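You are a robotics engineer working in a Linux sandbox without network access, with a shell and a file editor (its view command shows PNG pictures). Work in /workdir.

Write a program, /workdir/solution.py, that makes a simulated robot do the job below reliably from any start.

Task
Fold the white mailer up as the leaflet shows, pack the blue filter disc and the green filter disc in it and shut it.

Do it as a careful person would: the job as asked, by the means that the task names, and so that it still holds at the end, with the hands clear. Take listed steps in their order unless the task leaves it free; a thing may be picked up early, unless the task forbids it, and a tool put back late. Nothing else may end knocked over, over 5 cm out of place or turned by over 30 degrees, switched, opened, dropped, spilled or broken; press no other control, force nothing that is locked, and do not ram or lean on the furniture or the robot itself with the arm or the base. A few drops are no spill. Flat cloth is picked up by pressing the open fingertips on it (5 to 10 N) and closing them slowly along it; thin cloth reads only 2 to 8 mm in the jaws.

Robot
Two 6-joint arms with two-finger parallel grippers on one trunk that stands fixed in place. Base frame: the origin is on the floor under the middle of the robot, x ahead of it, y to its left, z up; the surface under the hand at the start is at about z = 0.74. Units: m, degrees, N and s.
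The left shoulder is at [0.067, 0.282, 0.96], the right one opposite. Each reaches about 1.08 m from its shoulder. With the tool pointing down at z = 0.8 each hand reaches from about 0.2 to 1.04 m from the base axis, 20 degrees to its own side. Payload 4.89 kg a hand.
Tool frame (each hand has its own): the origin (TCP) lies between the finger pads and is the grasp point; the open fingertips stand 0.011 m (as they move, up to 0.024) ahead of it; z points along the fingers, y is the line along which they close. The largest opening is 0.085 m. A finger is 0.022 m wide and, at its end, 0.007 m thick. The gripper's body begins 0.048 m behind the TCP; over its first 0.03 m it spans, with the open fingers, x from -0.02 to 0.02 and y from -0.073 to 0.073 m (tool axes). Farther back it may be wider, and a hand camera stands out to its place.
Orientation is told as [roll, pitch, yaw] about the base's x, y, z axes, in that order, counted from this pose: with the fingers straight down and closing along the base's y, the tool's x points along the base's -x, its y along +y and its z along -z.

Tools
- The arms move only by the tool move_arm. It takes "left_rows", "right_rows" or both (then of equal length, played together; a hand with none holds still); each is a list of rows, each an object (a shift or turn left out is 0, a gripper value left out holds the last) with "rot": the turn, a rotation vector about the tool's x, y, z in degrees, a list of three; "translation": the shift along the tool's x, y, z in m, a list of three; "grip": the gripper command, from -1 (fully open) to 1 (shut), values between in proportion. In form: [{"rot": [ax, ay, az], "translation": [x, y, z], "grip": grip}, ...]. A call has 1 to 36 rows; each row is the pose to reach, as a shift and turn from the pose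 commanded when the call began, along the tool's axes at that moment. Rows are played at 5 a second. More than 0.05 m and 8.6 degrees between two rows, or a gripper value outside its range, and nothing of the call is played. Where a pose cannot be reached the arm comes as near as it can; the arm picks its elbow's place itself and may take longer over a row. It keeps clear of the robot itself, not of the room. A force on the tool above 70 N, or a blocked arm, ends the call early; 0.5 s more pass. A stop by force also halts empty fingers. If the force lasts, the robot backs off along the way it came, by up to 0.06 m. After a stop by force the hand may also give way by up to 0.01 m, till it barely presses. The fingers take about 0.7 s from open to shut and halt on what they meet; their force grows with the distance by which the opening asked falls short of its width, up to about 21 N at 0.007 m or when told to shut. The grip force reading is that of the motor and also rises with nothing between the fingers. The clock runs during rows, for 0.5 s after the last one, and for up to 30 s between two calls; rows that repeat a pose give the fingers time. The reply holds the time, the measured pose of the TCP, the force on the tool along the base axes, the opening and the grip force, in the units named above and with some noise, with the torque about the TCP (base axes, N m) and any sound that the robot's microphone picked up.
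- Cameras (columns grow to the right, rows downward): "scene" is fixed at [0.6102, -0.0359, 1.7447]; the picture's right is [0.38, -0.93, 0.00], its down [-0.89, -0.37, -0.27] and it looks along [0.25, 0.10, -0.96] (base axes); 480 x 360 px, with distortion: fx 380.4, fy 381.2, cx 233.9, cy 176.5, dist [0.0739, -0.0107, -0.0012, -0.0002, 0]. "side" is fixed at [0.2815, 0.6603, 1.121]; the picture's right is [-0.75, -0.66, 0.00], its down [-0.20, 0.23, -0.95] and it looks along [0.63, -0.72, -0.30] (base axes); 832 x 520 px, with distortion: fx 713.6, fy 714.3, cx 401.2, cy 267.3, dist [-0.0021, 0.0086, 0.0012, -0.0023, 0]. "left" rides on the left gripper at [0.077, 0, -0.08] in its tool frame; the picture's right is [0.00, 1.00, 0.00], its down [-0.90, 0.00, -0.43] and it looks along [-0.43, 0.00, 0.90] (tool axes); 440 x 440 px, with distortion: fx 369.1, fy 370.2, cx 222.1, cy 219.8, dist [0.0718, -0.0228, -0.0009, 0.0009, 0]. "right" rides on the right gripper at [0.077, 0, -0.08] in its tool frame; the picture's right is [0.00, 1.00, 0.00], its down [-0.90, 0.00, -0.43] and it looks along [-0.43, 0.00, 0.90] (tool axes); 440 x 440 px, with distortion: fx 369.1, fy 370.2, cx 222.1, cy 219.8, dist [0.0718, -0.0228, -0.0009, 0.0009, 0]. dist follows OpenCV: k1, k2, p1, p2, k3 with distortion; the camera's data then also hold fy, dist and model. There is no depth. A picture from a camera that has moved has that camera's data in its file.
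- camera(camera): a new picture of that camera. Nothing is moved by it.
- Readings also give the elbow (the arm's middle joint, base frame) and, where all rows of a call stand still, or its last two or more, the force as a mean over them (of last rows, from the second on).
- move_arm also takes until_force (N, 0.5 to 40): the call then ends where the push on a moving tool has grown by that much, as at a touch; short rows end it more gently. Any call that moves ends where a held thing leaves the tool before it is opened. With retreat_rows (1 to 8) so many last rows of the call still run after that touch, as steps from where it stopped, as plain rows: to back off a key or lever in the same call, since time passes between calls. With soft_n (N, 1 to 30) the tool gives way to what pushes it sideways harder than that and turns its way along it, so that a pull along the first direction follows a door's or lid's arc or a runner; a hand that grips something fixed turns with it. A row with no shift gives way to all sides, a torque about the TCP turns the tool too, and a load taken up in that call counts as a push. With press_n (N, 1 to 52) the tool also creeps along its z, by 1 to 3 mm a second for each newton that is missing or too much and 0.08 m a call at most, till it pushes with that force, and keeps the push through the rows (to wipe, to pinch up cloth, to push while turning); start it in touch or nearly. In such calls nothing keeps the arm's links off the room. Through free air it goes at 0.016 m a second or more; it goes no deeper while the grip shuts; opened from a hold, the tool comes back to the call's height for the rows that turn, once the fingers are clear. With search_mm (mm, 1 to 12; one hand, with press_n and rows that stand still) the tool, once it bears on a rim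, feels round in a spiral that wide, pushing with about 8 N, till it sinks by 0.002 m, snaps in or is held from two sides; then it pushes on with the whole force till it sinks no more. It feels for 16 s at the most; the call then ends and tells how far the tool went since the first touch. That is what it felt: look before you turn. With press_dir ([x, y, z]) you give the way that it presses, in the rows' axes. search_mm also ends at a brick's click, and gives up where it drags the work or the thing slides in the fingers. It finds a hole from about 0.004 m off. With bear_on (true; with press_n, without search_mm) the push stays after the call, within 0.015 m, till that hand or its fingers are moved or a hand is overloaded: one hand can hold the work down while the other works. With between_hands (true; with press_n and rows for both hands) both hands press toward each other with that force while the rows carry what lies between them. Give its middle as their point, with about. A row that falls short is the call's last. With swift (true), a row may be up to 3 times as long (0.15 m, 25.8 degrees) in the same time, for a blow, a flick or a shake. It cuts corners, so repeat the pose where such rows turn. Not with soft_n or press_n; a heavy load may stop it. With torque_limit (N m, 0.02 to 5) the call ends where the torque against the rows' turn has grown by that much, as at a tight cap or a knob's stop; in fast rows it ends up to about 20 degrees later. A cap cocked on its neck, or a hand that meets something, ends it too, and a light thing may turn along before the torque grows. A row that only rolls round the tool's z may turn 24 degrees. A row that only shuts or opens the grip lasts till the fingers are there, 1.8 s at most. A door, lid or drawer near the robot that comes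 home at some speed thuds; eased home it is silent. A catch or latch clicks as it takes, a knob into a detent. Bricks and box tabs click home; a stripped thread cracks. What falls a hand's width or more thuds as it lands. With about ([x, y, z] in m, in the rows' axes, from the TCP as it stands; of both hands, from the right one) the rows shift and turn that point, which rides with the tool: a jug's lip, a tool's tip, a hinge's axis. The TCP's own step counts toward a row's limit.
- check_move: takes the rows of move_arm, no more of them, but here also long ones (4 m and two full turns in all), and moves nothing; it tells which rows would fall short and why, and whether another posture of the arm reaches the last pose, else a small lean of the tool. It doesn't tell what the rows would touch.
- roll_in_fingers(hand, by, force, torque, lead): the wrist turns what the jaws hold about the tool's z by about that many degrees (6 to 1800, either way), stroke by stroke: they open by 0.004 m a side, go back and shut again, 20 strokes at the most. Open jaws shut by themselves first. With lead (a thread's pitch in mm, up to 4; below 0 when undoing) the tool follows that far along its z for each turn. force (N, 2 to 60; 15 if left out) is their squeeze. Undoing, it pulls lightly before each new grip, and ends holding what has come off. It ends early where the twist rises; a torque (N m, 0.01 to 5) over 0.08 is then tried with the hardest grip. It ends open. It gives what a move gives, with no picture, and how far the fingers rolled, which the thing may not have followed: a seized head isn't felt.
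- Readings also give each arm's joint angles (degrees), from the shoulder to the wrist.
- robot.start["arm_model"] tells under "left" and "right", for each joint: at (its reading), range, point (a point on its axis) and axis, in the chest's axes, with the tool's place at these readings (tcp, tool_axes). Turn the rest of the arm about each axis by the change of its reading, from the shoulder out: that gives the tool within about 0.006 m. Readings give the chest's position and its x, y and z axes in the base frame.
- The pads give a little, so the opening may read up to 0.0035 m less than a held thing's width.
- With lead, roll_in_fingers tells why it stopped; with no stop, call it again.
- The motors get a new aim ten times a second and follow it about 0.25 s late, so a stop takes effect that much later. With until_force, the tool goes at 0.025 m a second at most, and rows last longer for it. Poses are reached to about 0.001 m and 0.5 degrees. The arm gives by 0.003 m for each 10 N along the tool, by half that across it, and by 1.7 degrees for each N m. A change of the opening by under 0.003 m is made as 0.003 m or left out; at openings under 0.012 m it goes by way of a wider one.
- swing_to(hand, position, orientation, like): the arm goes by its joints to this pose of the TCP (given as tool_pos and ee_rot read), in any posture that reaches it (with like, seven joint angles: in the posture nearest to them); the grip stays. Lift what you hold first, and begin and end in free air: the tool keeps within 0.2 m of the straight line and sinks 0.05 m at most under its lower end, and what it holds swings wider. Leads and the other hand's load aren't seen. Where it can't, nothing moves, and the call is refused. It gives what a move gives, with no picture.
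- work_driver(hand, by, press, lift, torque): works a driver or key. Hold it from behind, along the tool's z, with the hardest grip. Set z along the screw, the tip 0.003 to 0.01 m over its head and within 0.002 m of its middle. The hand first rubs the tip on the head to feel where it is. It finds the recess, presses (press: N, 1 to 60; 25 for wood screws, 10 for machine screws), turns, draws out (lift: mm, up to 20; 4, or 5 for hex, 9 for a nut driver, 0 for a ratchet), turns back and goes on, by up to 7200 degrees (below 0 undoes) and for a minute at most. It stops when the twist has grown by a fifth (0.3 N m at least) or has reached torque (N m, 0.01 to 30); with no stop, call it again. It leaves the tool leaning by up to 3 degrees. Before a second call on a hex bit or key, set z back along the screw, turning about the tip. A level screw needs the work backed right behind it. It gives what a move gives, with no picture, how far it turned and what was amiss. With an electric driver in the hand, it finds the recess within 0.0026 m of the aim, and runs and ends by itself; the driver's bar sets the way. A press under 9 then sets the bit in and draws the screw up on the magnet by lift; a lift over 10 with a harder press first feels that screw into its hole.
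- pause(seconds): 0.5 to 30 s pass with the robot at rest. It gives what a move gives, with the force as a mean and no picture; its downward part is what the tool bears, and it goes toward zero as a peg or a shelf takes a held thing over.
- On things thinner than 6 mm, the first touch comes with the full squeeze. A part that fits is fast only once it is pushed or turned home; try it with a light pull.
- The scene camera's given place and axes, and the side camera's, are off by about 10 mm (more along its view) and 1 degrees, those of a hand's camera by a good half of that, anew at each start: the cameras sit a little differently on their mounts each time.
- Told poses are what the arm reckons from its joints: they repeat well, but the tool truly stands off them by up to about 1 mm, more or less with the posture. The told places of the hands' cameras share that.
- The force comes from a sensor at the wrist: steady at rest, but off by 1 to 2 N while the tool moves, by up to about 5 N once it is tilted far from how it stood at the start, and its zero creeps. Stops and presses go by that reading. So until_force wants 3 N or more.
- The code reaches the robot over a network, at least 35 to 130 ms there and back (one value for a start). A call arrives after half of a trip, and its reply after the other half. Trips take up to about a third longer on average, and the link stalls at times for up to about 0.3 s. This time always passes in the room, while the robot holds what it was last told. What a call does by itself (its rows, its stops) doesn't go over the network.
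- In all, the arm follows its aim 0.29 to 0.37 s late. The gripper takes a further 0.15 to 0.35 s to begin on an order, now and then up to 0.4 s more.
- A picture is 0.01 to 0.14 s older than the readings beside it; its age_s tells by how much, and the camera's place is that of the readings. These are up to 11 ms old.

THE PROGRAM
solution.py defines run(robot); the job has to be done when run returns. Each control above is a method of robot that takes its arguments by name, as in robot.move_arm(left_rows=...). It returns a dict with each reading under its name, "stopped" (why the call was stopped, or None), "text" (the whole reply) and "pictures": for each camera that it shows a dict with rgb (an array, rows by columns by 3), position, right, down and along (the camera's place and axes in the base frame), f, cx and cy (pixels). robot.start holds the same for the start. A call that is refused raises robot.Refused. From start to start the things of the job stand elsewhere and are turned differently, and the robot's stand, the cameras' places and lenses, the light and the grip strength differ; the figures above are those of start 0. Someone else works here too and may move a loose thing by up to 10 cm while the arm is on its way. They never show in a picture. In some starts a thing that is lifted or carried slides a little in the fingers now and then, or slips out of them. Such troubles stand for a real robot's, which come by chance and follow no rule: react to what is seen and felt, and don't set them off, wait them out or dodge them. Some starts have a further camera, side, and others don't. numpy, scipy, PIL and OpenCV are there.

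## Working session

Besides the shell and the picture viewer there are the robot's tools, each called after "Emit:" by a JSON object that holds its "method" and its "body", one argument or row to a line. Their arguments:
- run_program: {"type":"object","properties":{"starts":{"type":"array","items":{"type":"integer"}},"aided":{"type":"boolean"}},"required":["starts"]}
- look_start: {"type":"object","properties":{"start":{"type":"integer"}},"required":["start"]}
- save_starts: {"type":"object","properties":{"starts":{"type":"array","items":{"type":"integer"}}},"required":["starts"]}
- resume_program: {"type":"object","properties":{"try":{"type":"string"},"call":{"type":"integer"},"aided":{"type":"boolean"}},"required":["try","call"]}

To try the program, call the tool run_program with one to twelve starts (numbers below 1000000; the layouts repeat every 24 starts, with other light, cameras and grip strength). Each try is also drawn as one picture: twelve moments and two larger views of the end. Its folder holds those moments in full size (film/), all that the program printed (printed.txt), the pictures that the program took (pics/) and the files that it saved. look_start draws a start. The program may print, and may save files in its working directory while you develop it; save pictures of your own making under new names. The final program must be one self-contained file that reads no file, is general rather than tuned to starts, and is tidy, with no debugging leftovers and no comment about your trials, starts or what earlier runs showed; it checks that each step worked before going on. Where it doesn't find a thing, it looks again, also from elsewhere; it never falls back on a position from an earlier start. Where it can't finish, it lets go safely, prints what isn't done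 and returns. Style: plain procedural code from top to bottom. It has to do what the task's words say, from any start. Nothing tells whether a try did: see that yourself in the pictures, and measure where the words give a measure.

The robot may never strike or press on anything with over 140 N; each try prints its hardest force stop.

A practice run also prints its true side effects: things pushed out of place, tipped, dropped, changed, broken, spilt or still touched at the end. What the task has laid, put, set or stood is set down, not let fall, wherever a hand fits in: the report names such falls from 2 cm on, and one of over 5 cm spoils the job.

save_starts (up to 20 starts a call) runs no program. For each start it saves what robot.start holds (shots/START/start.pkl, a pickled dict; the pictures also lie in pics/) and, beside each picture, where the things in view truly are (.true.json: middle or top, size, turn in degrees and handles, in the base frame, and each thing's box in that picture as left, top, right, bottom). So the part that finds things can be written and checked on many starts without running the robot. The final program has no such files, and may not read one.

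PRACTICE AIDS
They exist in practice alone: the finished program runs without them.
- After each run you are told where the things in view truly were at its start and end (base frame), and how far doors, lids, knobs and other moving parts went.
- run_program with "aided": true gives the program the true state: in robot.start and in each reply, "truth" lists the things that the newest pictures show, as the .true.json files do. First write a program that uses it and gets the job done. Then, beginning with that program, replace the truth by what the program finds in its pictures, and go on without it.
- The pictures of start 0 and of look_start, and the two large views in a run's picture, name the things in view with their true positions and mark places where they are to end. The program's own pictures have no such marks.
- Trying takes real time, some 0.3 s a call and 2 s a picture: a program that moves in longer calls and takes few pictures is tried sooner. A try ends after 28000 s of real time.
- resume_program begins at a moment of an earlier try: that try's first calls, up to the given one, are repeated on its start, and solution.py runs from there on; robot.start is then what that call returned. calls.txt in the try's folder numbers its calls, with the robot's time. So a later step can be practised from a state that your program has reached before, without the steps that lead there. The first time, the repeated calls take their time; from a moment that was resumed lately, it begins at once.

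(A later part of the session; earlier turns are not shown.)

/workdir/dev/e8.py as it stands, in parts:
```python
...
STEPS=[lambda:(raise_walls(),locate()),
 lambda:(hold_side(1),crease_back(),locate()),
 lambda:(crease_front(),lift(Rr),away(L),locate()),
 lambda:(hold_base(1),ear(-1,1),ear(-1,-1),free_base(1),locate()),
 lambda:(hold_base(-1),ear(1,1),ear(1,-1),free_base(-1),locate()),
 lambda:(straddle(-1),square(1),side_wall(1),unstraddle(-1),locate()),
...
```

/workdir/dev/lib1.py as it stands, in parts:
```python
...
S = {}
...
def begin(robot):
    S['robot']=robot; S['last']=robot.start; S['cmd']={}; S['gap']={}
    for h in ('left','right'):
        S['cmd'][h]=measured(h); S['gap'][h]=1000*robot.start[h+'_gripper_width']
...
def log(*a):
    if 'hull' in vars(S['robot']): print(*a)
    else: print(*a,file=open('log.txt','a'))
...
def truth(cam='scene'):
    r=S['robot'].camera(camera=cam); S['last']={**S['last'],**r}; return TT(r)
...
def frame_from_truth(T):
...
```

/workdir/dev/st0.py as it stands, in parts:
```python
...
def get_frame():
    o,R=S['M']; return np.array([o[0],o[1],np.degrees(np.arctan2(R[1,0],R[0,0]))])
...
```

```bash
cd /workdir/dev; cat st1.py; cat st4.py; cat e8.py; cat r5.py
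```

```text
def HAND(s): return L if s<0 else Rr
def mo(s,cam,lean=0,d=0):
    """orientation written for the left side (s=-1), mirrored for the right"""
    return ori(cam,lean,d) if s<0 else ori(180-cam,lean,180-d)
def mp(s,x,y,z): return (-s*x,y,z)
def edge_y(x):
    """y of the table's edge in the mailer's frame at this x"""
    o,R=S['M']; return ((S['edge']-o[0])*1000-R[0,0]*x)/R[0,1]
def lift(h,dz=40,g=None): go(h,rel(h,(0,0,dz),g),step=25)
def raise_walls():
    Rh=ori(-90); R=ori(-90,70,180)
    play({Rr:[tip((25,-82,90),Rh),tip((25,-82,10),Rh)],L:[tip((-120,238,110),R),tip((-105,238,45),R)]})
    go(Rr,tip((25,-80,-13),Rh),step=6); rep(Rr,'seesaw')
    go(L,tip((-45,238,42),R),step=20); rep(L,'under')
    go(Rr,tip((25,-82,14),Rh),step=5); rep(Rr,'let')
    go(Rr,tip((25,-70,30),Rh),tip((25,-5,30),Rh),step=25); go(Rr,tip((25,-5,5),Rh),step=6); bear(Rr,30,6); rep(Rr,'hold')
    go(L,*[tip(back(a,187,-45,13),R) for a in range(20,91,10)],step=35); rep(L,'80')
    go(L,*[tip(back(a,187,-45,13),R) for a in range(80,29,-10)],tip((-130,200,110),R),step=40); rep(L,'off')
    R=ori(-110,42,-110)
    go(L,tip((-150,60,170),ori(-90,30,180)),tip((-110,-120,110),R),tip((-50,-138,30),R),tip((-50,-138,-15),R),tip((-50,-108,-28),R)); rep(L,'under')
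    go(L,*[tip(front(a,46,-50,13),R) for a in range(0,100,10)],step=15); rep(L,90)
    go(L,*[tip(front(a,46,-50,13),R) for a in (70,50,35)],tip((-70,-130,60),R),tip((-110,-110,130),R),step=30); rep(L,'off')
    lift(Rr)
def press_to(h,pose,most=58):
    go(h,pose,step=5)
    for k in range(3):
        rep(h,'press'); short=pose[0]-measured(h)[0]; f=np.linalg.norm(force(h))
        if np.linalg.norm(short)<0.0015 or f>most-4: break
        short*=min(1.3,(most-f)/3500/np.linalg.norm(short))
        go(h,(S['cmd'][h][0]+short,pose[1],None),here(h)[:0]+(S['cmd'][h][0]+short,pose[1],None),step=3)
    rep(h,'pressed')
def hold_side(s,n=35):
    h=HAND(s); R=mo(s,180,15,180)
    go(h,tip(mp(s,-165,0,110),R),tip(mp(s,-165,5,30),R)); go(h,tip(mp(s,-165,5,7),R),step=10); bear(h,n,7); rep(h,'hold')
def crease_back(top=160):
    R=ori(-90,70,180)
    go(L,tip((-150,60,170),ori(-90,30,180)),tip((-140,215,120),R),tip(back(22,187,-110,13),R),tip(back(22,187,-45,13),R)); rep(L,'under')
    go(L,*[tip(back(a,187,-45,13),R) for a in range(30,131,10)],step=35); rep(L,'130')
    R=ori(-120,40,150)
    go(L,tip(back(128,150,-45,13),ori(-100,60,165)),tip(back(126,100,-45,13),R),tip(back(124,54,-30,11),R),step=15); rep(L,'slid')
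    R=ori(-120,25,150)
    go(L,*[tip((-30,y,z),R) for y,z in ((22,47),(14,42),(7,35))],step=6); press_to(L,tip((-30,2,19),R))
    R=ori(-120,45,150)
    go(L,*[tip(back(a,r,x,14),R) for a,r,x in((140,48,-40),(115,48,-50),(90,50,-70),(70,70,-110))],tip((-170,110,110),R),step=25); rep(L,'off')
def crease_front(top=164):
    R=ori(-90,45,-90); x=45
    go(L,tip((-170,20,150),ori(-90,20,180)),tip((-90,-140,110),R),tip((x,-130,50),R),tip(front(30,54,x,14),R)); rep(L,'under')
    go(L,*[tip(front(a,r,x,t),R) for a,r,t in ((50,55,14),(70,55,13),(90,54,12),(110,53,11),(122,52,10))],step=12); rep(L,120)
    go(L,*[tip(front(a,51,x),R,0,(11,0,0)) for a in (130,140,150)],step=8); press_to(L,tip(front(top,51,x),R,0,(11,0,0)))
    go(L,*[tip(front(a,46,x,14),R) for a in (140,115,90,75)],tip((-60,-120,100),R),step=25); rep(L,'off')
def hold_front(s):
    h=HAND(s); R=mo(s,180,15,180)
    go(h,tip(mp(s,-62,-56,120),R,45),tip(mp(s,-45,-54,80),R,45),tip(mp(s,-42,-52,32),R,45),step=30)
    go(h,*[tip(mp(s,-42,-51.5,32),R,g) for g in (30,15,0)]); go(h,rel(h,(0,0,-2.5))); rep(h,'grip')
def free_front(s):
    h=HAND(s); go(h,*[here(h,40)]*2); go(h,rel(h,(s*15,0,90)),step=30)
def ear(s,k):
    """k=1 back ear, -1 front ear"""
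    h=HAND(s); R=mo(s,-90,55,180)
    def P(x,y,z=11): return tip(mp(s,x,k*y,z),R)
    go(h,P(-160,110,110),P(-130,112,50),P(-104,104,14)); rep(h,'behind')
    go(h,P(-104,85),P(-107,65),P(-107,45),P(-100,29),P(-86,21),P(-70,19),P(-57,23),P(-50,29),P(-49,32),P(-49,32),P(-49,32),step=10); rep(h,'160')
    go(h,P(-52,24),P(-72,16),P(-92,14,14),P(-125,14,40),P(-160,10,90),step=25); rep(h,'off')
def side(a,r,t=1.5):
    c,s=cs(a); return (-83.2-r*c-t*s,1.5+r*s-t*c)
def side_wall(s):
    h=HAND(s); e=min(edge_y(s*190),edge_y(s*265)); G=72
    def P(x,y,z,lean,g=G):   # inner finger's pad at x,z
        R=mo(s,-90,lean,-90); d=R.T@S['M'][1]@np.array([-s,0,0])
        return tip(mp(s,x,y,z),R,g,(0,np.sign(d[1])*g/2,0))
    y=e-4-11*np.cos(np.radians(55))
    go(h,P(-195,-100,70,55),P(-195,-90,-22,55),P(-195,y,-24,55)); rep(h,'under')
    go(h,P(-195,y,14,55),P(-192,-25,22,55),step=10); rep(h,'up')
    go(h,*[P(side(a,108,9)[0],-25,side(a,108,9)[1],55) for a in range(30,91,10)],step=20); rep(h,90)
    go(h,P(-72,-20,108,48),P(-55,-14,100,40),step=10); rep(h,'45')
    go(h,P(-46,-10,86,35),P(-44,-8,72,28),step=10); rep(h,'90')
    go(h,P(-43,-5,55,22),step=8); rep(h,'120')
    go(h,P(-43,0,36,15),step=8); rep(h,'140')
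    R=mo(s,-90,15,-90)
    def H(z,g): return tip(mp(s,-84.7+max(g,9.6)/2,0,z),R,g)
    go(h,tip(mp(s,-75,0,28),R,50),H(22,36),H(22,36),H(22,36),step=10); rep(h,'hem')
    for z,g in ((22,30),(24,24),(27,19),(30,14),(32,0)): go(h,H(z,g)); rep(h,g)
    S['heard']=[]
    for z in (24,18,12,6):
        done=bool(S['heard']); go(h,H(z,0),step=3); rep(h,'drag %s %s'%(S['last'][h+'_gripper_width'],S['last'].get(h+'_grasp_force')))
        if done: break
    go(h,(measured(h)[0]-[0,0,0.003],R,0)); rep(h,'eased')
def let_go(s):
    h=HAND(s); R=mo(s,-90,15,-90)
    go(h,*[here(h,40)]*3); go(h,tip(mp(s,-80,-22,100),R,40),step=20); rep(h,'off')
def push_in(s,d=(-50,34,0)):
    h=HAND(s); go(h,rel(h,np.add(d,(0,0,0.5))),step=10); o,R=S['M']; S['M']=(o+R@d/1000,R)
    go(h,rel(h,(0,0,-3))); rep(h,'pushed')
def hold_base(s,n=35):
    h=HAND(s); R=mo(s,180,14,205)
    go(h,tip(mp(s,-50,-16,120),R,0),tip(mp(s,-32,-3,55),R,0),tip(mp(s,-25,0,22),R,0)); go(h,tip(mp(s,-22,1,7),R,0),step=10); bear(h,n,7); rep(h,'hold')
def free_base(s):
    h=HAND(s); R=mo(s,180,14,205); lift(h,22)
    go(h,tip(mp(s,-32,-3,55),R,0),tip(mp(s,-50,-16,120),R,0),tip(mp(s,-180,-25,130),R,0))
def straddle(s,n=30):
    h=HAND(s); R=mo(s,-90,8,-90)
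    go(h,tip(mp(s,-80,-18,100),R,36),tip(mp(s,-80,-6,22),R,36),step=30); go(h,tip(mp(s,-80,-4,8),R,36),step=10); bear(h,n,7); rep(h,'straddle')
def unstraddle(s):
    h=HAND(s); R=mo(s,-90,8,-90); lift(h,22); go(h,tip(mp(s,-80,-18,100),R,36),tip(mp(s,-150,-25,130),R,0))
def square(s):
    h=HAND(s); R=mo(s,180)
    go(h,tip(mp(s,-170,20,200),mo(s,-90,20,180),85),tip(mp(s,-100,70,250),R,85),tip(mp(s,-30,72,240),R,85)); go(h,tip(mp(s,-30,72,200),R,85),step=20)
    go(h,tip(mp(s,-30,60,200),R,60),*[tip(mp(s,-30,60,200),R,g) for g in (45,30,18,6,6,6,6)]); rep(h,'sqb')
    go(h,*[here(h,40)]*2); go(h,tip(mp(s,-30,60,245),R,40),tip(mp(s,-130,20,230),mo(s,-135,20,180),0)); rep(h,'sqb')
    R=mo(s,-90,55,180)
    def P(x,y,z): return tip(mp(s,x,y,z),R)
    go(h,P(-170,-60,120),P(-130,-90,60),P(-66,-85,48),P(-66,-72,48)); go(h,P(-66,-63,48),step=5); rep(h,'sqf')
    go(h,P(-66,-85,48),P(-130,-90,60)); rep(h,'off')
HINGE=(51.5,64.5)
def lid_pt(phi,s,t=0):
    c,n=cs(phi); return np.array([HINGE[0]-s*n+t*c,HINGE[1]+s*c+t*n])
def flap_pt(phi,th,b,t=0):
    c,n=cs(phi+th); return lid_pt(phi,99.6)+[-b*n+t*c,b*c+t*n]
def pinch_side(s):
    h=HAND(s); R=mo(s,-90,45,-90)
    go(h,tip(mp(s,-170,-70,140),mo(s,-90,30,-90),40),tip(mp(s,-80,-45,95),R,40)); go(h,tip(mp(s,-80,-12,55),R,40),tip(mp(s,-80,8,32),R,40),step=20)
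    go(h,*[tip(mp(s,-80,8,33),R,0)]*2); go(h,rel(h,(0,0,-3))); rep(h,'pinch'); log(S['last'][h+'_gripper_width'])
def unpinch_side(s):
    h=HAND(s); R=mo(s,-90,45,-90)
    go(h,*[here(h,40)]*2); go(h,tip(mp(s,-80,-12,55),R,40),tip(mp(s,-80,-45,95),R,40),tip(mp(s,-190,-70,140),mo(s,-90,30,-90),40),step=25)
def crease_flap(top=128):
    def P(th,x,g): return tip((x,*(flap_pt(-3,th,40)+[0,-(x+45)*0.27])),ori(0,75,180)@rot(Z,th),g)
    go(L,tip((-190,20,210),ori(-45,45,180),50),P(0,-130,50)); go(L,P(0,-45,50),step=20); rep(L,'at')
    go(L,*[P(0,-45,10)]*2); rep(L,'pinch'); log(S['last']['left_gripper_width'])
    go(L,*[P(a,-45,10) for a in list(range(0,top+1,8))+[top]*3]); rep(L,'bent')
    go(L,*[P(a,-45,10) for a in range(top,63,-8)]); go(L,*[P(64,-45,40)]*2); go(L,P(64,-140,40),step=25); rep(L,'off')
def crease_wing(s):
    h=HAND(s); R=mo(s,0,65,180); d=np.sign((R.T@S['M'][1]@Y)[1])
    def P(x,y,g=64,z=116): return tip(mp(s,x,y,z),R,g,(0,-d*g/2,0))
    go(h,tip(mp(s,-190,40,150),mo(s,-45,50,180),64),P(-170,85,z=140),P(-112,80)); rep(h,'behind')
    go(h,P(-112,45),P(-106,25),P(-92,14),step=10); rep(h,'60')
    go(h,P(-72,12),P(-54,18),P(-43,24),step=10); rep(h,'135')
    go(h,P(-43,26,40),P(-43,32,28),P(-43,39,19),*[P(-43,45,11)]*5); rep(h,'hem'); log(S['last'][h+'_gripper_width'])
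    go(h,P(-43,34,30),P(-46,22,50),P(-60,14),P(-80,12),P(-140,12),step=12); go(h,P(-190,12,z=150)); rep(h,'off')
def on_lid(phi,s,g,lean,x=-10):
    """the rear fingertip on the lid's outer face, s from its hinge"""
    p=lid_pt(phi,s,1.5)-np.array(cs(lean))*max(g,6)/2
    return tip((x,*p),ori(180,lean,-90),g)
def grip_lid(f=12):
    go(L,tip((-170,10,240),ori(-90,30,180),50),tip((-110,50,240),ori(180,15,150),50),on_lid(-18,125,50,-15)); go(L,on_lid(-18,90,50,-22),step=15); rep(L,'behind')
    go(L,on_lid(f,86,50,-28),step=8); rep(L,'roof')
    go(L,on_lid(f,84,44,-10),on_lid(f,80,38,f),step=8); rep(L,'folded')
    go(L,*[on_lid(f,s,g,f) for s,g in ((77,30),(74,22),(72,14),(72,0),(72,0),(72,0),(72,0))]); rep(L,'hem'); log(S['last']['left_gripper_width'])
def shut_lid():
    go(L,*[on_lid(a,72,0,a) for a in range(18,73,6)]); rep(L,'down')
    go(L,*[here(L,16)]*2); rep(L,'16'); go(L,on_lid(73,77,16,52),step=8); rep(L,'52')
    go(L,*[here(L,30)]*2); rep(L,'30'); go(L,on_lid(74,79,30,35),on_lid(76,82,30,0),step=8); rep(L,'rel')
    go(L,*[here(L,50)]*2)
    for a in (80,85,89,92):
        go(L,on_lid(a,76,50,0),step=8); rep(L,a)
    go(L,rel(L,(0,0,30)),step=8); go(L,rel(L,(-50,0,50))); rep(L,'off')
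def locate():
    frame_from_truth(truth()); f=get_frame(); log('at',f*[1000,1000,1]); return f
def away(h):
    s=1 if h==L else -1; M=S['M']; p,R=S['cmd'][h]; world()
    go(h,(np.array([p[0],p[1],max(p[2],0.88)]),R,None),(np.array([S['edge']+.02,0.05+s*0.28,0.95]),rpy(0,0,0),0)); S['M']=M
STEPS=[lambda:(raise_walls(),locate()),
 lambda:(hold_side(1),crease_back(),locate()),
 lambda:(crease_front(),lift(Rr),away(L),locate()),
 lambda:(hold_base(1),ear(-1,1),ear(-1,-1),free_base(1),locate()),
 lambda:(hold_base(-1),ear(1,1),ear(1,-1),free_base(-1),locate()),
 lambda:(straddle(-1),square(1),side_wall(1),unstraddle(-1),locate()),
 lambda:(side_wall(-1),let_go(1),push_in(-1),locate()),
 lambda:(crease_wing(1),let_go(-1),locate()),
 lambda:(pinch_side(1),crease_flap(),crease_wing(-1),locate()),
 lambda:(grip_lid(),unpinch_side(1),shut_lid(),locate(),show(tag='end'),log(S.get('heard')))]
def run(robot):
    begin(robot); T=TT(robot.start)
    S['edge']=find_edge(L,330,0.6)
    lay_square(locate)
    for i,f in enumerate(STEPS): log('STEP',i,S['last']['time']); f()
def run(robot):
    begin(robot); T=truth(); frame_from_truth(T); S['edge']=.6206; S['gap'][L]=36; S['gap'][Rr]=72; h=Rr; s=1
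    R=mo(s,-90,15,-90)
    def H(z,g): 
        r=go(h,tip(mp(s,-85+g/2,0,z),R,g)); T=TT(); log(z,g,tipnow(h),fM(h),[round(T['right '+n]['now']) for n in ('outer wall','wall top','inner wall') if 'right '+n in T],r['right_gripper_width'],r['right_grasp_force'])
    go(h,tip(mp(s,-75,0,30),R,50))
    for z,g in ((22,36),(22,30),(24,24),(27,19),(30,14),(32,8),(29,8),(26,8),(23,8),(19,8),(15,8)): H(z,g)
    go(h,*[tip(mp(s,-80,0,16),R,40)]*3); rep(h,'open'); go(h,tip(mp(s,-80,-20,100),R,40),step=15); rep(h,'off')
    print(' '.join(open('log.txt').read().split(' ')).replace('LBE=90 LFE=93 ','')[-3400:])
```

```bash
cd /workdir/dev; cat > r6.py <<'EOF'
def run(robot):
    begin(robot); T=truth(); frame_from_truth(T); S['edge']=get_frame()[0]-0.028
    S['edge']=.6206 if S['edge']>0.6 else .5704
    for i,f in enumerate(STEPS):
        if i>=5: log('STEP',i,S['last']['time']); f()
EOF
cat lib1.py st1.py st0.py st4.py e8.py r6.py > ../solution.py; tail -5 ../runs/027_start4/calls.txt; sed -n 68,76p ../runs/027_start4/calls.txt
```

```text
162 343.3 s move_arm
163 344.2 s move_arm
164 345.7 s move_arm
165 347.0 s move_arm
166 347.1 s camera
68 151.6 s move_arm
69 153.9 s move_arm
70 154.8 s move_arm
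71 157.1 s move_arm
72 157.2 s camera
73 160.7 s move_arm
74 161.8 s move_arm
75 164.5 s move_arm
76 166.8 s move_arm
```

Emit:
{"method": "resume_program", "body": {
  "try": "027_start4",
  "call": 72,
  "aided": true
}}

```text
start 4: the program ran to its end; ended at 350 s after 106 calls; force stops 0; side effects: none; picture: runs/028_start4/film.png
truly, at the start (base frame, m): white mailer middle [0.731, 0.006, 0.741], turned -87.0 degrees; blue filter disc middle [0.762, 0.321, 0.749], turned 98.0 degrees; white mailer inside top [0.735, 0.006, 0.743], turned -87.0 degrees; green filter disc middle [0.957, -0.314, 0.749], turned -62.0 degrees; white mailer left inner wall middle [0.722, 0.19, 0.741], turned to -0.0 degrees (shut 90.0, open 0.0); white mailer left wall top middle [0.724, 0.156, 0.741], turned to -0.0 degrees (shut 90.0, open 0.0); white mailer left front ear middle [0.645, 0.105, 0.741], turned to -0.0 degrees (shut 90.0, open 0.0); white mailer left outer wall middle [0.726, 0.121, 0.741], turned to -0.0 degrees (shut 90.0, open 0.0); white mailer left back ear middle [0.808, 0.113, 0.741], turned to 0.0 degrees (shut 90.0, open 0.0); white mailer right inner wall middle [0.74, -0.177, 0.741], turned to -0.0 degrees (shut 90.0, open 0.0); white mailer right wall top middle [0.739, -0.143, 0.741], turned to -0.0 degrees (shut 90.0, open 0.0); white mailer front wall middle [0.649, 0.002, 0.741], turned to 0.0 degrees (shut 90.0, open 0.0); white mailer right front ear middle [0.655, -0.1, 0.741], turned to -0.0 degrees (shut 90.0, open 0.0); white mailer right outer wall middle [0.737, -0.109, 0.741], turned to -0.0 degrees (shut 90.0, open 0.0); white mailer left lid wing middle [0.891, 0.109, 0.741], turned to 0.0 degrees (shut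 90.0, open 0.0); white mailer back wall middle [0.814, 0.01, 0.741], turned to -0.0 degrees (shut 90.0, open 0.0)
truly, at the end (base frame, m): white mailer middle [0.682, 0.12, 0.741], turned -93.0 degrees; blue filter disc middle [0.778, 0.326, 0.749], turned 87.0 degrees; white mailer inside top [0.686, 0.12, 0.743], turned -93.0 degrees; green filter disc middle [0.957, -0.314, 0.749], turned -62.0 degrees; white mailer tuck flap middle [0.642, 0.122, 0.84], turned to 103.1 degrees (shut 90.0, open 0.0); white mailer left lid wing middle [0.682, 0.192, 0.817], turned to 89.4 degrees (shut 90.0, open 0.0); white mailer lid middle [0.692, 0.12, 0.835], turned to 51.0 degrees (shut 90.0, open 0.0); white mailer left front ear middle [0.656, 0.202, 0.772], turned to 86.9 degrees (shut 90.0, open 0.0); white mailer front wall middle [0.63, 0.122, 0.773], turned to 89.5 degrees (shut 90.0, open 0.0); white mailer left back ear middle [0.714, 0.2, 0.771], turned to 85.6 degrees (shut 90.0, open 0.0); white mailer right lid wing middle [0.675, 0.049, 0.817], turned to 90.8 degrees (shut 90.0, open 0.0); white mailer right wall top middle [0.678, 0.04, 0.804], turned to 92.7 degrees (shut 90.0, open 0.0); white mailer back wall middle [0.733, 0.118, 0.773], turned to 91.2 degrees (shut 90.0, open 0.0); white mailer right front ear middle [0.649, 0.041, 0.772], turned to 89.4 degrees (shut 90.0, open 0.0); white mailer left outer wall middle [0.687, 0.235, 0.742], turned to 0.0 degrees (shut 90.0, open 0.0); white mailer right outer wall middle [0.678, 0.037, 0.773], turned to 89.6 degrees (shut 90.0, open 0.0)
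truly, parts that move: white mailer left inner wall turns from 90 (shut) to 0 (open) degrees: -0 at the start, -0 to -0 on the way, -0 at the end; white mailer left wall top turns from 90 (shut) to 0 (open) degrees: -0 at the start, -0 to 0.3 on the way, 0.2 at the end; white mailer left front ear turns from 90 (shut) to 0 (open) degrees: -0 at the start, -78.4 to 166.3 on the way, 86.9 at the end; white mailer left outer wall turns from 90 (shut) to 0 (open) degrees: -0 at the start, -0 to 1.4 on the way, 0 at the end; white mailer left back ear turns from 90 (shut) to 0 (open) degrees: 0 at the start, -76.7 to 164.3 on the way, 85.6 at the end; white mailer right inner wall turns from 90 (shut) to 0 (open) degrees: -0 at the start, -0 to 110.1 on the way, 86.6 at the end; white mailer right wall top turns from 90 (shut) to 0 (open) degrees: -0 at the start, -1.1 to 98.8 on the way, 92.7 at the end; white mailer front wall turns from 90 (shut) to 0 (open) degrees: 0 at the start, -0.8 to 163.2 on the way, 89.5 at the end
```

```bash
cd /workdir; cat runs/028_start4/log.txt | cut -c1-230
```

```text
STEP 5 157.2
straddle t=165 [-79.6  -3.7   3.8] [-1.6 -6.3 29. ] | [0. 0. 1.] -92.0 0 BW=83 FW=84 LBE=86 LFE=87
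sqb t=173 [ 30.3  60.2 200.5] [-0.4 -0.   0. ] | [-0.  1.  1.] -91.0 0 BW=87 FW=84 LBE=86 LFE=87 RFE=87
sqb t=177 [130.4  19.  229.5] [ 1.  -0.1 -0.6] | [-0.  1.  1.] -91.0 0 BW=87 FW=84 LBE=86 LFE=87 RFE=87
sqf t=182 [ 66.3 -62.7  48.8] [ 2.1  1.  -0.5] | [-0.  1.  1.] -91.0 0 BW=87 FW=91 LBE=86 LFE=87 RBE=90 RFE=87
off t=185 [129.2 -90.   59.1] [ 2.3 -0.2 -0.5] | [-0.  1.  1.] -91.0 0 BW=87 FW=91 LBE=86 LFE=87 RFE=87
under t=188 [230.9 -34.2 -24. ] [-0.5 -0.4 -0.9] | [-0.  1.  1.] -91.0 0 BW=87 FW=91 LBE=86 LFE=87
up t=190 [228.1 -25.7  22. ] [ 0.1 -2.2 -2.2] | [-0.  1.  1.] -91.0 0 BW=87 FW=91 LBE=86 LFE=87 RIW=5 ROW=20 RWT=6
90 t=193 [128.5 -24.5 110.1] [ 0.7 -0.1 -0.8] | [-0.1  2.   1. ] -91.0 0 BW=87 FW=90 LBE=86 LFE=87 RFE=89 RIW=4 ROW=90 RWT=5
45 t=194 [ 90.8 -14.1 100.6] [ 0.7 -0.6 -0.8] | [-0.1  2.   1. ] -91.0 0 BW=87 FW=90 LBE=86 LFE=87 RBE=90 RFE=90 RIW=12 ROW=90 RWT=37
90 t=196 [80.1 -8.4 71.4] [1.  0.2 1.5] | [-0.1  2.   1. ] -91.0 0 BW=87 FW=90 LBE=86 LFE=87 RBE=90 RFE=90 RIW=11 ROW=90 RWT=80
120 t=197 [79.  -5.  55.7] [0.5 0.1 2.4] | [-0.1  2.   1. ] -91.0 0 BW=87 FW=90 LBE=86 LFE=87 RBE=90 RFE=90 RIW=12 ROW=90 RWT=99
140 t=198 [78.9 -0.1 35.5] [-1.3 -1.6  2.1] | [-0.1  2.   1. ] -91.0 0 BW=87 FW=90 LBE=86 LFE=87 RBE=90 RFE=90 RIW=34 ROW=90 RWT=99
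hem t=200 [66.6  0.4 22.3] [-0.4 -0.7  1.1] | [-0.1  2.   1. ] -91.0 0 BW=87 FW=90 LBE=86 LFE=87 RBE=90 RFE=90 RIW=50 ROW=90 RWT=99
30 t=201 [70.6 -0.1 22. ] [ 3.2 -0.5  2.3] | [-0.1  2.   1. ] -91.0 0 BW=87 FW=90 LBE=86 LFE=87 RBE=90 RFE=90 RIW=59 ROW=90 RWT=99
24 t=203 [72.5  0.  23.8] [ 2.7  0.5 -0.8] | [-0.1  2.   2. ] -91.0 0 BW=87 FW=90 LBE=86 LFE=87 RBE=90 RFE=90 RIW=64 ROW=90 RWT=96
19 t=205 [73.9 -0.  26.4] [-3.6 -1.4 -1.9] | [-0.1  2.   2. ] -91.0 1 BW=87 FW=90 LBE=86 LFE=87 RBE=90 RFE=89 RIW=74 ROW=89 RWT=90
   NOTE ['stopped in row 1 (right hand): the held thing left the tool; the commanded pose is now the measured one']
   NOTE ['stopped in row 1 (right hand): the held thing left the tool; the commanded pose is now the measured one']
14 t=208 [78.   0.3 30.1] [ 1.  -0.8  0.9] | [-0.1  2.   1. ] -91.0 0 BW=87 FW=90 LBE=86 LFE=87 RBE=89 RFE=89 RIW=102 ROW=90 RWT=72
0 t=210 [79.8 -0.3 31.8] [ 1.6 -1.3 -0.4] | [-0.1  2.   1. ] -91.0 0 BW=87 FW=90 LBE=86 LFE=87 RBE=90 RFE=90 RIW=110 ROW=90 RWT=70
drag 0.0096 33.1 t=211 [79.6 -0.3 31.8] [ 4.2 -3.9 13.7] | [-0.1  2.   1. ] -91.0 0 BW=87 FW=90 LBE=86 LFE=87 RBE=90 RFE=90 RIW=110 ROW=90 RWT=70
drag 0.0096 32.9 t=212 [79.5 -0.2 31.7] [ 6.2 -7.2 26.9] | [-0.1  2.   1. ] -91.0 0 BW=87 FW=90 LBE=86 LFE=87 RBE=90 RFE=90 RIW=110 ROW=90 RWT=70
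   NOTE ['heard: click']
drag 0.0096 33.4 t=213 [79.3 -0.3 30.1] [ 5.8 -6.5 35.8] | [-0.1  2.   1. ] -91.0 0 BW=87 FW=90 LBE=86 LFE=87 RBE=90 RFE=90 RIW=98 ROW=90 RWT=83
drag 0.0096 33.1 t=214 [79.5  0.3 27.2] [ 7.8 -8.1 42.4] | [-0.1  2.   1. ] -91.0 0 BW=88 FW=90 LBE=86 LFE=87 RBE=90 RFE=90 RIW=86 ROW=90 RWT=94
eased t=215 [79.7  0.4 27.2] [ 1.7 -1.4  6.4] | [-0.1  2.   1. ] -91.0 0 BW=88 FW=90 LBE=86 LFE=87 RBE=90 RFE=90 RIW=86 ROW=90 RWT=94
   NOTE ['stopped in row 1 (left hand): the held thing left the tool; the commanded pose is now the measured one']
at [655.3  71.  -92.3]
STEP 6 219.2
under t=222 [-231.7  -54.9  -23.9] [-2.2  3.  -0.5] | [ 0.  -0.3  2. ] -92.0 0 BW=88 FW=90 RBE=89 RFE=90 RIW=86 ROW=90 RWT=94
up t=224 [-228.   -25.5   22.2] [-2.   3.2 -0.4] | [ 0.  -0.3  2. ] -92.0 0 BW=88 FW=90 RBE=89 RFE=90 RIW=86 ROW=90 RWT=94
90 t=227 [-128.2  -24.6  109.7] [-2.2  3.  -0.4] | [ 0.  -0.3  2. ] -92.0 0 BW=88 FW=90 LBE=86 LFE=87 RBE=89 RFE=90 RIW=86 ROW=90 RWT=94
45 t=228 [-91.2 -14.2 100.2] [-1.6  2.2 -0.5] | [0.  0.7 2. ] -92.0 0 BW=88 FW=90 LBE=86 LFE=87 RBE=89 RFE=90 RIW=86 ROW=90 RWT=94
90 t=230 [-80.5  -8.   72.2] [-0.5  1.1  0.3] | [0.  0.7 2. ] -92.0 0 BW=88 FW=90 LBE=86 LFE=87 RBE=89 RFE=90 RIW=86 ROW=90 RWT=94
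120 t=231 [-78.4  -4.9  55. ] [-0.7  1.   0.5] | [0.  0.7 2. ] -92.0 0 FW=90 LBE=86 LFE=87 RBE=89 RFE=90 RIW=86 ROW=90 RWT=94
140 t=232 [-79.4  -0.3  35.9] [-0.2  0.7  0.7] | [0.  0.7 2. ] -92.0 0 FW=90 LBE=86 LFE=87 RBE=89 RFE=90 RIW=86 ROW=90 RWT=94
hem t=234 [-66.5   0.2  21.7] [-0.5  0.2  0.7] | [0.  0.7 2. ] -92.0 0 BW=89 FW=90 LBE=86 LFE=87 RBE=89 RFE=90 RIW=86 ROW=90 RWT=94
30 t=235 [-69.4   0.5  22.4] [-0.3  0.9  0.2] | [0.  0.7 2. ] -92.0 0 BW=89 FW=90 LBE=86 LFE=87 RBE=89 RFE=90 RIW=86 ROW=90 RWT=94
24 t=237 [-72.8  -0.9  24. ] [-0.2  0.8  0.2] | [0.  0.7 2. ] -92.0 0 FW=90 LBE=86 LFE=87 RBE=89 RFE=90 RIW=86 ROW=90 RWT=94
19 t=238 [-75.4   0.1  27.2] [-0.1  0.7  0. ] | [0.  0.7 2. ] -92.0 0 FW=90 LBE=86 LFE=87 RBE=89 RFE=90 RIW=86 ROW=90 RWT=94
14 t=240 [-78.1   0.2  29.6] [-0.3  0.5  0.1] | [0.  0.7 2. ] -92.0 0 FW=90 LBE=86 LFE=87 RBE=89 RFE=90 RIW=86 ROW=90 RWT=94
0 t=242 [-79.6   0.3  31.6] [ 0.4  1.  -0.1] | [0.  0.7 2. ] -92.0 0 FW=90 LBE=90 LFE=90 RBE=90 RFE=90 RIW=86 ROW=90 RWT=94
drag 0.003 28.0 t=243 [-79.8   0.4  30.9] [ 0.5 -0.6 12.3] | [ 0.  -0.3  2. ] -92.0 0 FW=90 LBE=90 LFE=90 RBE=89 RFE=90 RIW=86 ROW=90 RWT=94
drag 0.003 28.1 t=244 [-79.7   0.6  30.7] [-0.6 -4.7 24.6] | [ 0.  -0.3  2. ] -92.0 0 FW=91 LBE=90 LFE=90 RBE=89 RFE=90 RIW=86 ROW=90 RWT=94
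drag 0.0033 28.7 t=245 [-79.3   0.8  28.7] [-1.1 -7.4 33.5] | [ 0.  -0.3  2. ] -92.0 0 FW=91 LBE=90 LFE=90 RBE=90 RFE=90 RIW=86 ROW=90 RWT=94
drag 0.0033 28.5 t=246 [-79.3   0.8  25.7] [-1.5 -7.9 38.8] | [ 0.  -0.3  2. ] -92.0 0 FW=91 LBE=90 LFE=91 RBE=90 RFE=90 RIW=86 ROW=90 RWT=94
eased t=247 [-79.1   0.9  25.7] [-1.9  0.   5.3] | [0.  0.7 2. ] -92.0 0 FW=91 LBE=90 LFE=90 RBE=90 RFE=90 RIW=86 ROW=90 RWT=94
off t=251 [ 79.5 -21.9  99.8] [ 0.1 -0.5 -0.7] | [0.  0.7 2. ] -92.0 0 BW=91 FW=91 LBE=90 LFE=90 RFE=90 RIW=85 ROW=90 RWT=94
pushed t=254 [-78.5   0.6  25.6] [ 1.1 -1.  12.9] | [ 2.7 -1.2  2. ] -93.0 0 BW=91 FW=91 LBE=89 LFE=89 RFE=90 ROW=90 RWT=94
at [690.2 117.4 -92.8]
STEP 7 254.0
behind t=258 [112.  112.3 116.3] [ 2.6  0.9 -0.7] | [-0.6 -0.2  2. ] -93.0 0 BW=91 FW=91 LBE=89 LFE=89 RBE=90 RWT=94
60 t=261 [ 92.9  45.6 115.9] [ 4.   3.3 -1.2] | [ 0.5 -1.2  3. ] -94.0 1 BW=91 FW=91 LBE=89 LFE=89 RBE=90 RIW=85 RLW=59 ROW=90 RWT=94
135 t=263 [ 42.5  56.1 116.3] [ 3.8 -0.2  0. ] | [-0.5 -1.2  2. ] -93.0 1 BW=91 FW=91 LBE=89 LFE=89 RBE=90 RLW=143 RWT=94
hem t=265 [ 42.6  50.3 115.9] [ 1.  -0.5 -0.6] | [-0.6 -0.2  2. ] -93.0 0 BW=91 FW=91 LBE=89 LFE=89 L=-4 RBE=90 RLW=169 RWT=94
0.0092
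off t=269 [191.1  43.6 149.7] [ 2.  -1.2  0. ] | [-0.6  0.8  2. ] -93.0 0 BW=91 FW=91 LBE=89 LFE=89 RIW=85 RLW=91 RWT=94
off t=273 [-80.2 -21.8  93.6] [ 0.1  0.9 -0.1] | [-0.6  0.8  1. ] -93.0 0 BW=91 FW=91 LBE=86 LFE=87 RLW=91 RWT=94
at [690.8 118.  -92.6]
STEP 8 272.7
pinch t=281 [79.8  7.8 32.1] [ 0.9 -1.   4.7] | [-0.   0.2  2. ] -92.0 0 BW=91 FW=91 LBE=86 LFE=87 RBE=90 RFE=90 RIW=86 RLW=91 ROW=90 RWT=94
0.0096
at t=287 [-45.2  57.6 204.3] [-1.1  5.3  0.5] | [-0.   0.2  1. ] -92.0 0 BW=91 FW=91 LFE=87 RBE=90 RFE=90 RIW=86 RLW=91 ROW=90 RWT=94
pinch t=289 [-45.3  59.  204. ] [-0.4  4.6  0.3] | [-0.   0.2  1. ] -92.0 0 BW=90 FW=91 LFE=87 L=-3 RBE=90 RFE=90 RIW=86 RLW=91 ROW=90 RWT=94
0.01
bent t=293 [-45.   23.5 141.5] [-1.7  4.   1.9] | [-0.1  1.2  2. ] -93.0 0 BW=88 FW=91 LBE=86 LLW=-12 RBE=90 RFE=90 RIW=86 RLW=91 ROW=90 RWT=94 TF=123
off t=299 [-140.2   21.6  209.9] [-0.7  4.9  0.5] | [-0.   0.2  1. ] -92.0 0 BW=89 FW=91 LFE=87 RBE=90 RFE=90 RIW=86 RLW=91 ROW=90 RWT=94 TF=61
behind t=302 [-111.8  112.   115. ] [-0.8  3.8  0.8] | [-0.   0.2  2. ] -92.0 0 BW=89 FW=91 LBE=86 RBE=90 RFE=90 RIW=86 RLW=91 ROW=90 RWT=94 TF=61
60 t=305 [-93.2  46.3 116. ] [-2.2  5.6 -0.5] | [ 0.1 -1.8  3. ] -91.0 1 BW=91 FW=91 LBE=86 LFE=87 LLW=58 L=7 RBE=90 RFE=90 RIW=86 RLW=91 ROW=90 RWT=94
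135 t=307 [-42.   55.1 116. ] [-1.9  3.6  0.3] | [ 0.  -0.8  2. ] -92.0 1 BW=91 FW=91 LBE=86 LLW=142 RBE=90 RFE=90 RIW=86 RLW=91 ROW=90 RWT=94 TF=61
hem t=309 [-42.8  50.9 116.4] [-0.7  3.9  0.9] | [-0.   0.2  2. ] -92.0 0 BW=89 FW=91 LBE=86 LLW=165 RBE=90 RFE=90 RIW=86 RLW=91 ROW=90 RWT=94 TF=61
0.0115
off t=313 [-189.1   44.   150.1] [-0.3  4.   0.4] | [-0.   0.2  1. ] -92.0 0 BW=89 FW=91 LFE=87 LLW=90 RBE=90 RFE=90 RIW=86 RLW=91 ROW=90 RWT=94 TF=61
at [690.6 118.  -92.4]
STEP 9 313.1
behind t=320 [-10.1  57.3 159.6] [ 0.3 -1.2  3.7] | [0.  0.4 2. ] -92.0 0 BW=89 FW=91 LFE=87 LLW=90 RBE=90 RFE=90 RIW=86 RLW=91 ROW=90 RWT=94 TF=80
roof t=322 [-10.4  13.1 160. ] [0.5 0.6 1.8] | [ 0.1 -0.6  2. ] -92.0 0 BW=91 FW=91 LFE=87 LLW=90 L=8 RBE=90 RFE=90 RIW=86 RLW=91 ROW=90 RWT=94 TF=70
folded t=324 [ -9.4  17.5 140.5] [-0.2  0.3  3.7] | [ 0.1 -0.6  2. ] -92.0 0 BW=91 FW=91 LBE=86 LLW=90 L=11 RBE=90 RFE=90 RIW=86 RLW=91 ROW=90 RWT=94 TF=119
hem t=326 [-10.1  34.9 135.6] [ 0.7 -1.9  5.7] | [ 0.1 -0.6  1. ] -92.0 0 BW=91 FW=91 LBE=86 LLW=90 L=10 RBE=90 RFE=90 RIW=86 RLW=91 ROW=90 RWT=94 TF=172
0.0067
down t=334 [-10.2 -17.2  83.3] [-3.4  4.1  2. ] | [-0.1  3.4  1. ] -93.0 0 BW=91 FW=91 LBE=86 LFE=87 LLW=90 L=73 RFE=90 RIW=87 RLW=91 ROW=90 RWT=93 TF=172
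16 t=336 [-10.2 -17.1  83.2] [-2.7  4.1  0.7] | [-0.1  4.4  2. ] -93.0 0 BW=91 FW=91 LBE=86 LFE=87 LLW=90 L=69 RFE=90 RIW=87 RLW=91 ROW=90 RWT=93 TF=151
52 t=337 [-10.7 -26.3  81.7] [-2.5  3.2  1.1] | [-0.9 -1.7  1. ] -92.0 0 BW=91 FW=91 LBE=86 LFE=87 LLW=90 L=71 RFE=90 RIW=87 RLW=91 ROW=90 RWT=93 TF=146
30 t=339 [-10.7 -27.1  82.6] [-2.4  3.   0.8] | [-0.9 -0.7  1. ] -92.0 0 BW=91 FW=91 LBE=86 LFE=87 LLW=90 L=66 RFE=90 RIW=87 RLW=91 ROW=90 RWT=93 TF=122
rel t=341 [ -9.6 -42.5  86.1] [-0.6  0.2  2.2] | [ 0.3 -6.6  1. ] -92.0 0 BW=91 FW=90 LBE=86 LFE=87 LLW=90 L=73 RFE=90 RIW=87 RLW=91 ROW=90 RWT=93 TF=103
80 t=344 [ -9.6 -47.9  79.9] [0.5 0.4 3.1] | [ 0.2 -4.6  1. ] -92.0 0 BW=91 FW=90 LBE=86 LFE=87 LLW=90 L=77 RFE=90 RIW=87 RLW=91 ROW=90 RWT=93 TF=103
85 t=345 [-10.2 -49.   72.4] [ 1.3 -0.3  2.9] | [-0.8 -3.6  1. ] -92.0 0 BW=91 FW=90 LBE=86 LFE=87 LLW=90 L=84 RFE=90 RIW=87 RLW=91 ROW=90 RWT=93 TF=102
89 t=346 [-10.1 -49.5  67.5] [-0.2  0.1  2.8] | [-0.8 -3.6  1. ] -92.0 0 BW=91 FW=90 LBE=86 LFE=87 LLW=90 L=88 RFE=89 RIW=87 RLW=91 ROW=90 RWT=93 TF=102
92 t=347 [-10.2 -49.5  62.9] [-0.2 -0.7  2.6] | [-0.8 -3.6  1. ] -92.0 0 BW=91 FW=89 LBE=86 LFE=87 LLW=90 L=92 RFE=89 RIW=87 RLW=91 ROW=90 RWT=93 TF=102
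off t=349 [-60.7 -49.9 141.8] [-0.1 -0.   0.5] | [-1.6 -8.7  1. ] -93.0 0 BW=91 FW=90 LBE=86 LFE=87 LLW=89 L=51 RFE=89 RLW=91 ROW=90 RWT=93 TF=103
at [681.8 120.  -92.6]
end | [-0.   0.2  1. ] -93.0 0 BW=91 FW=90 LBE=86 LFE=87 LLW=89 L=51 RFE=89 RLW=91 ROW=90 RWT=93 TF=103
[]
```

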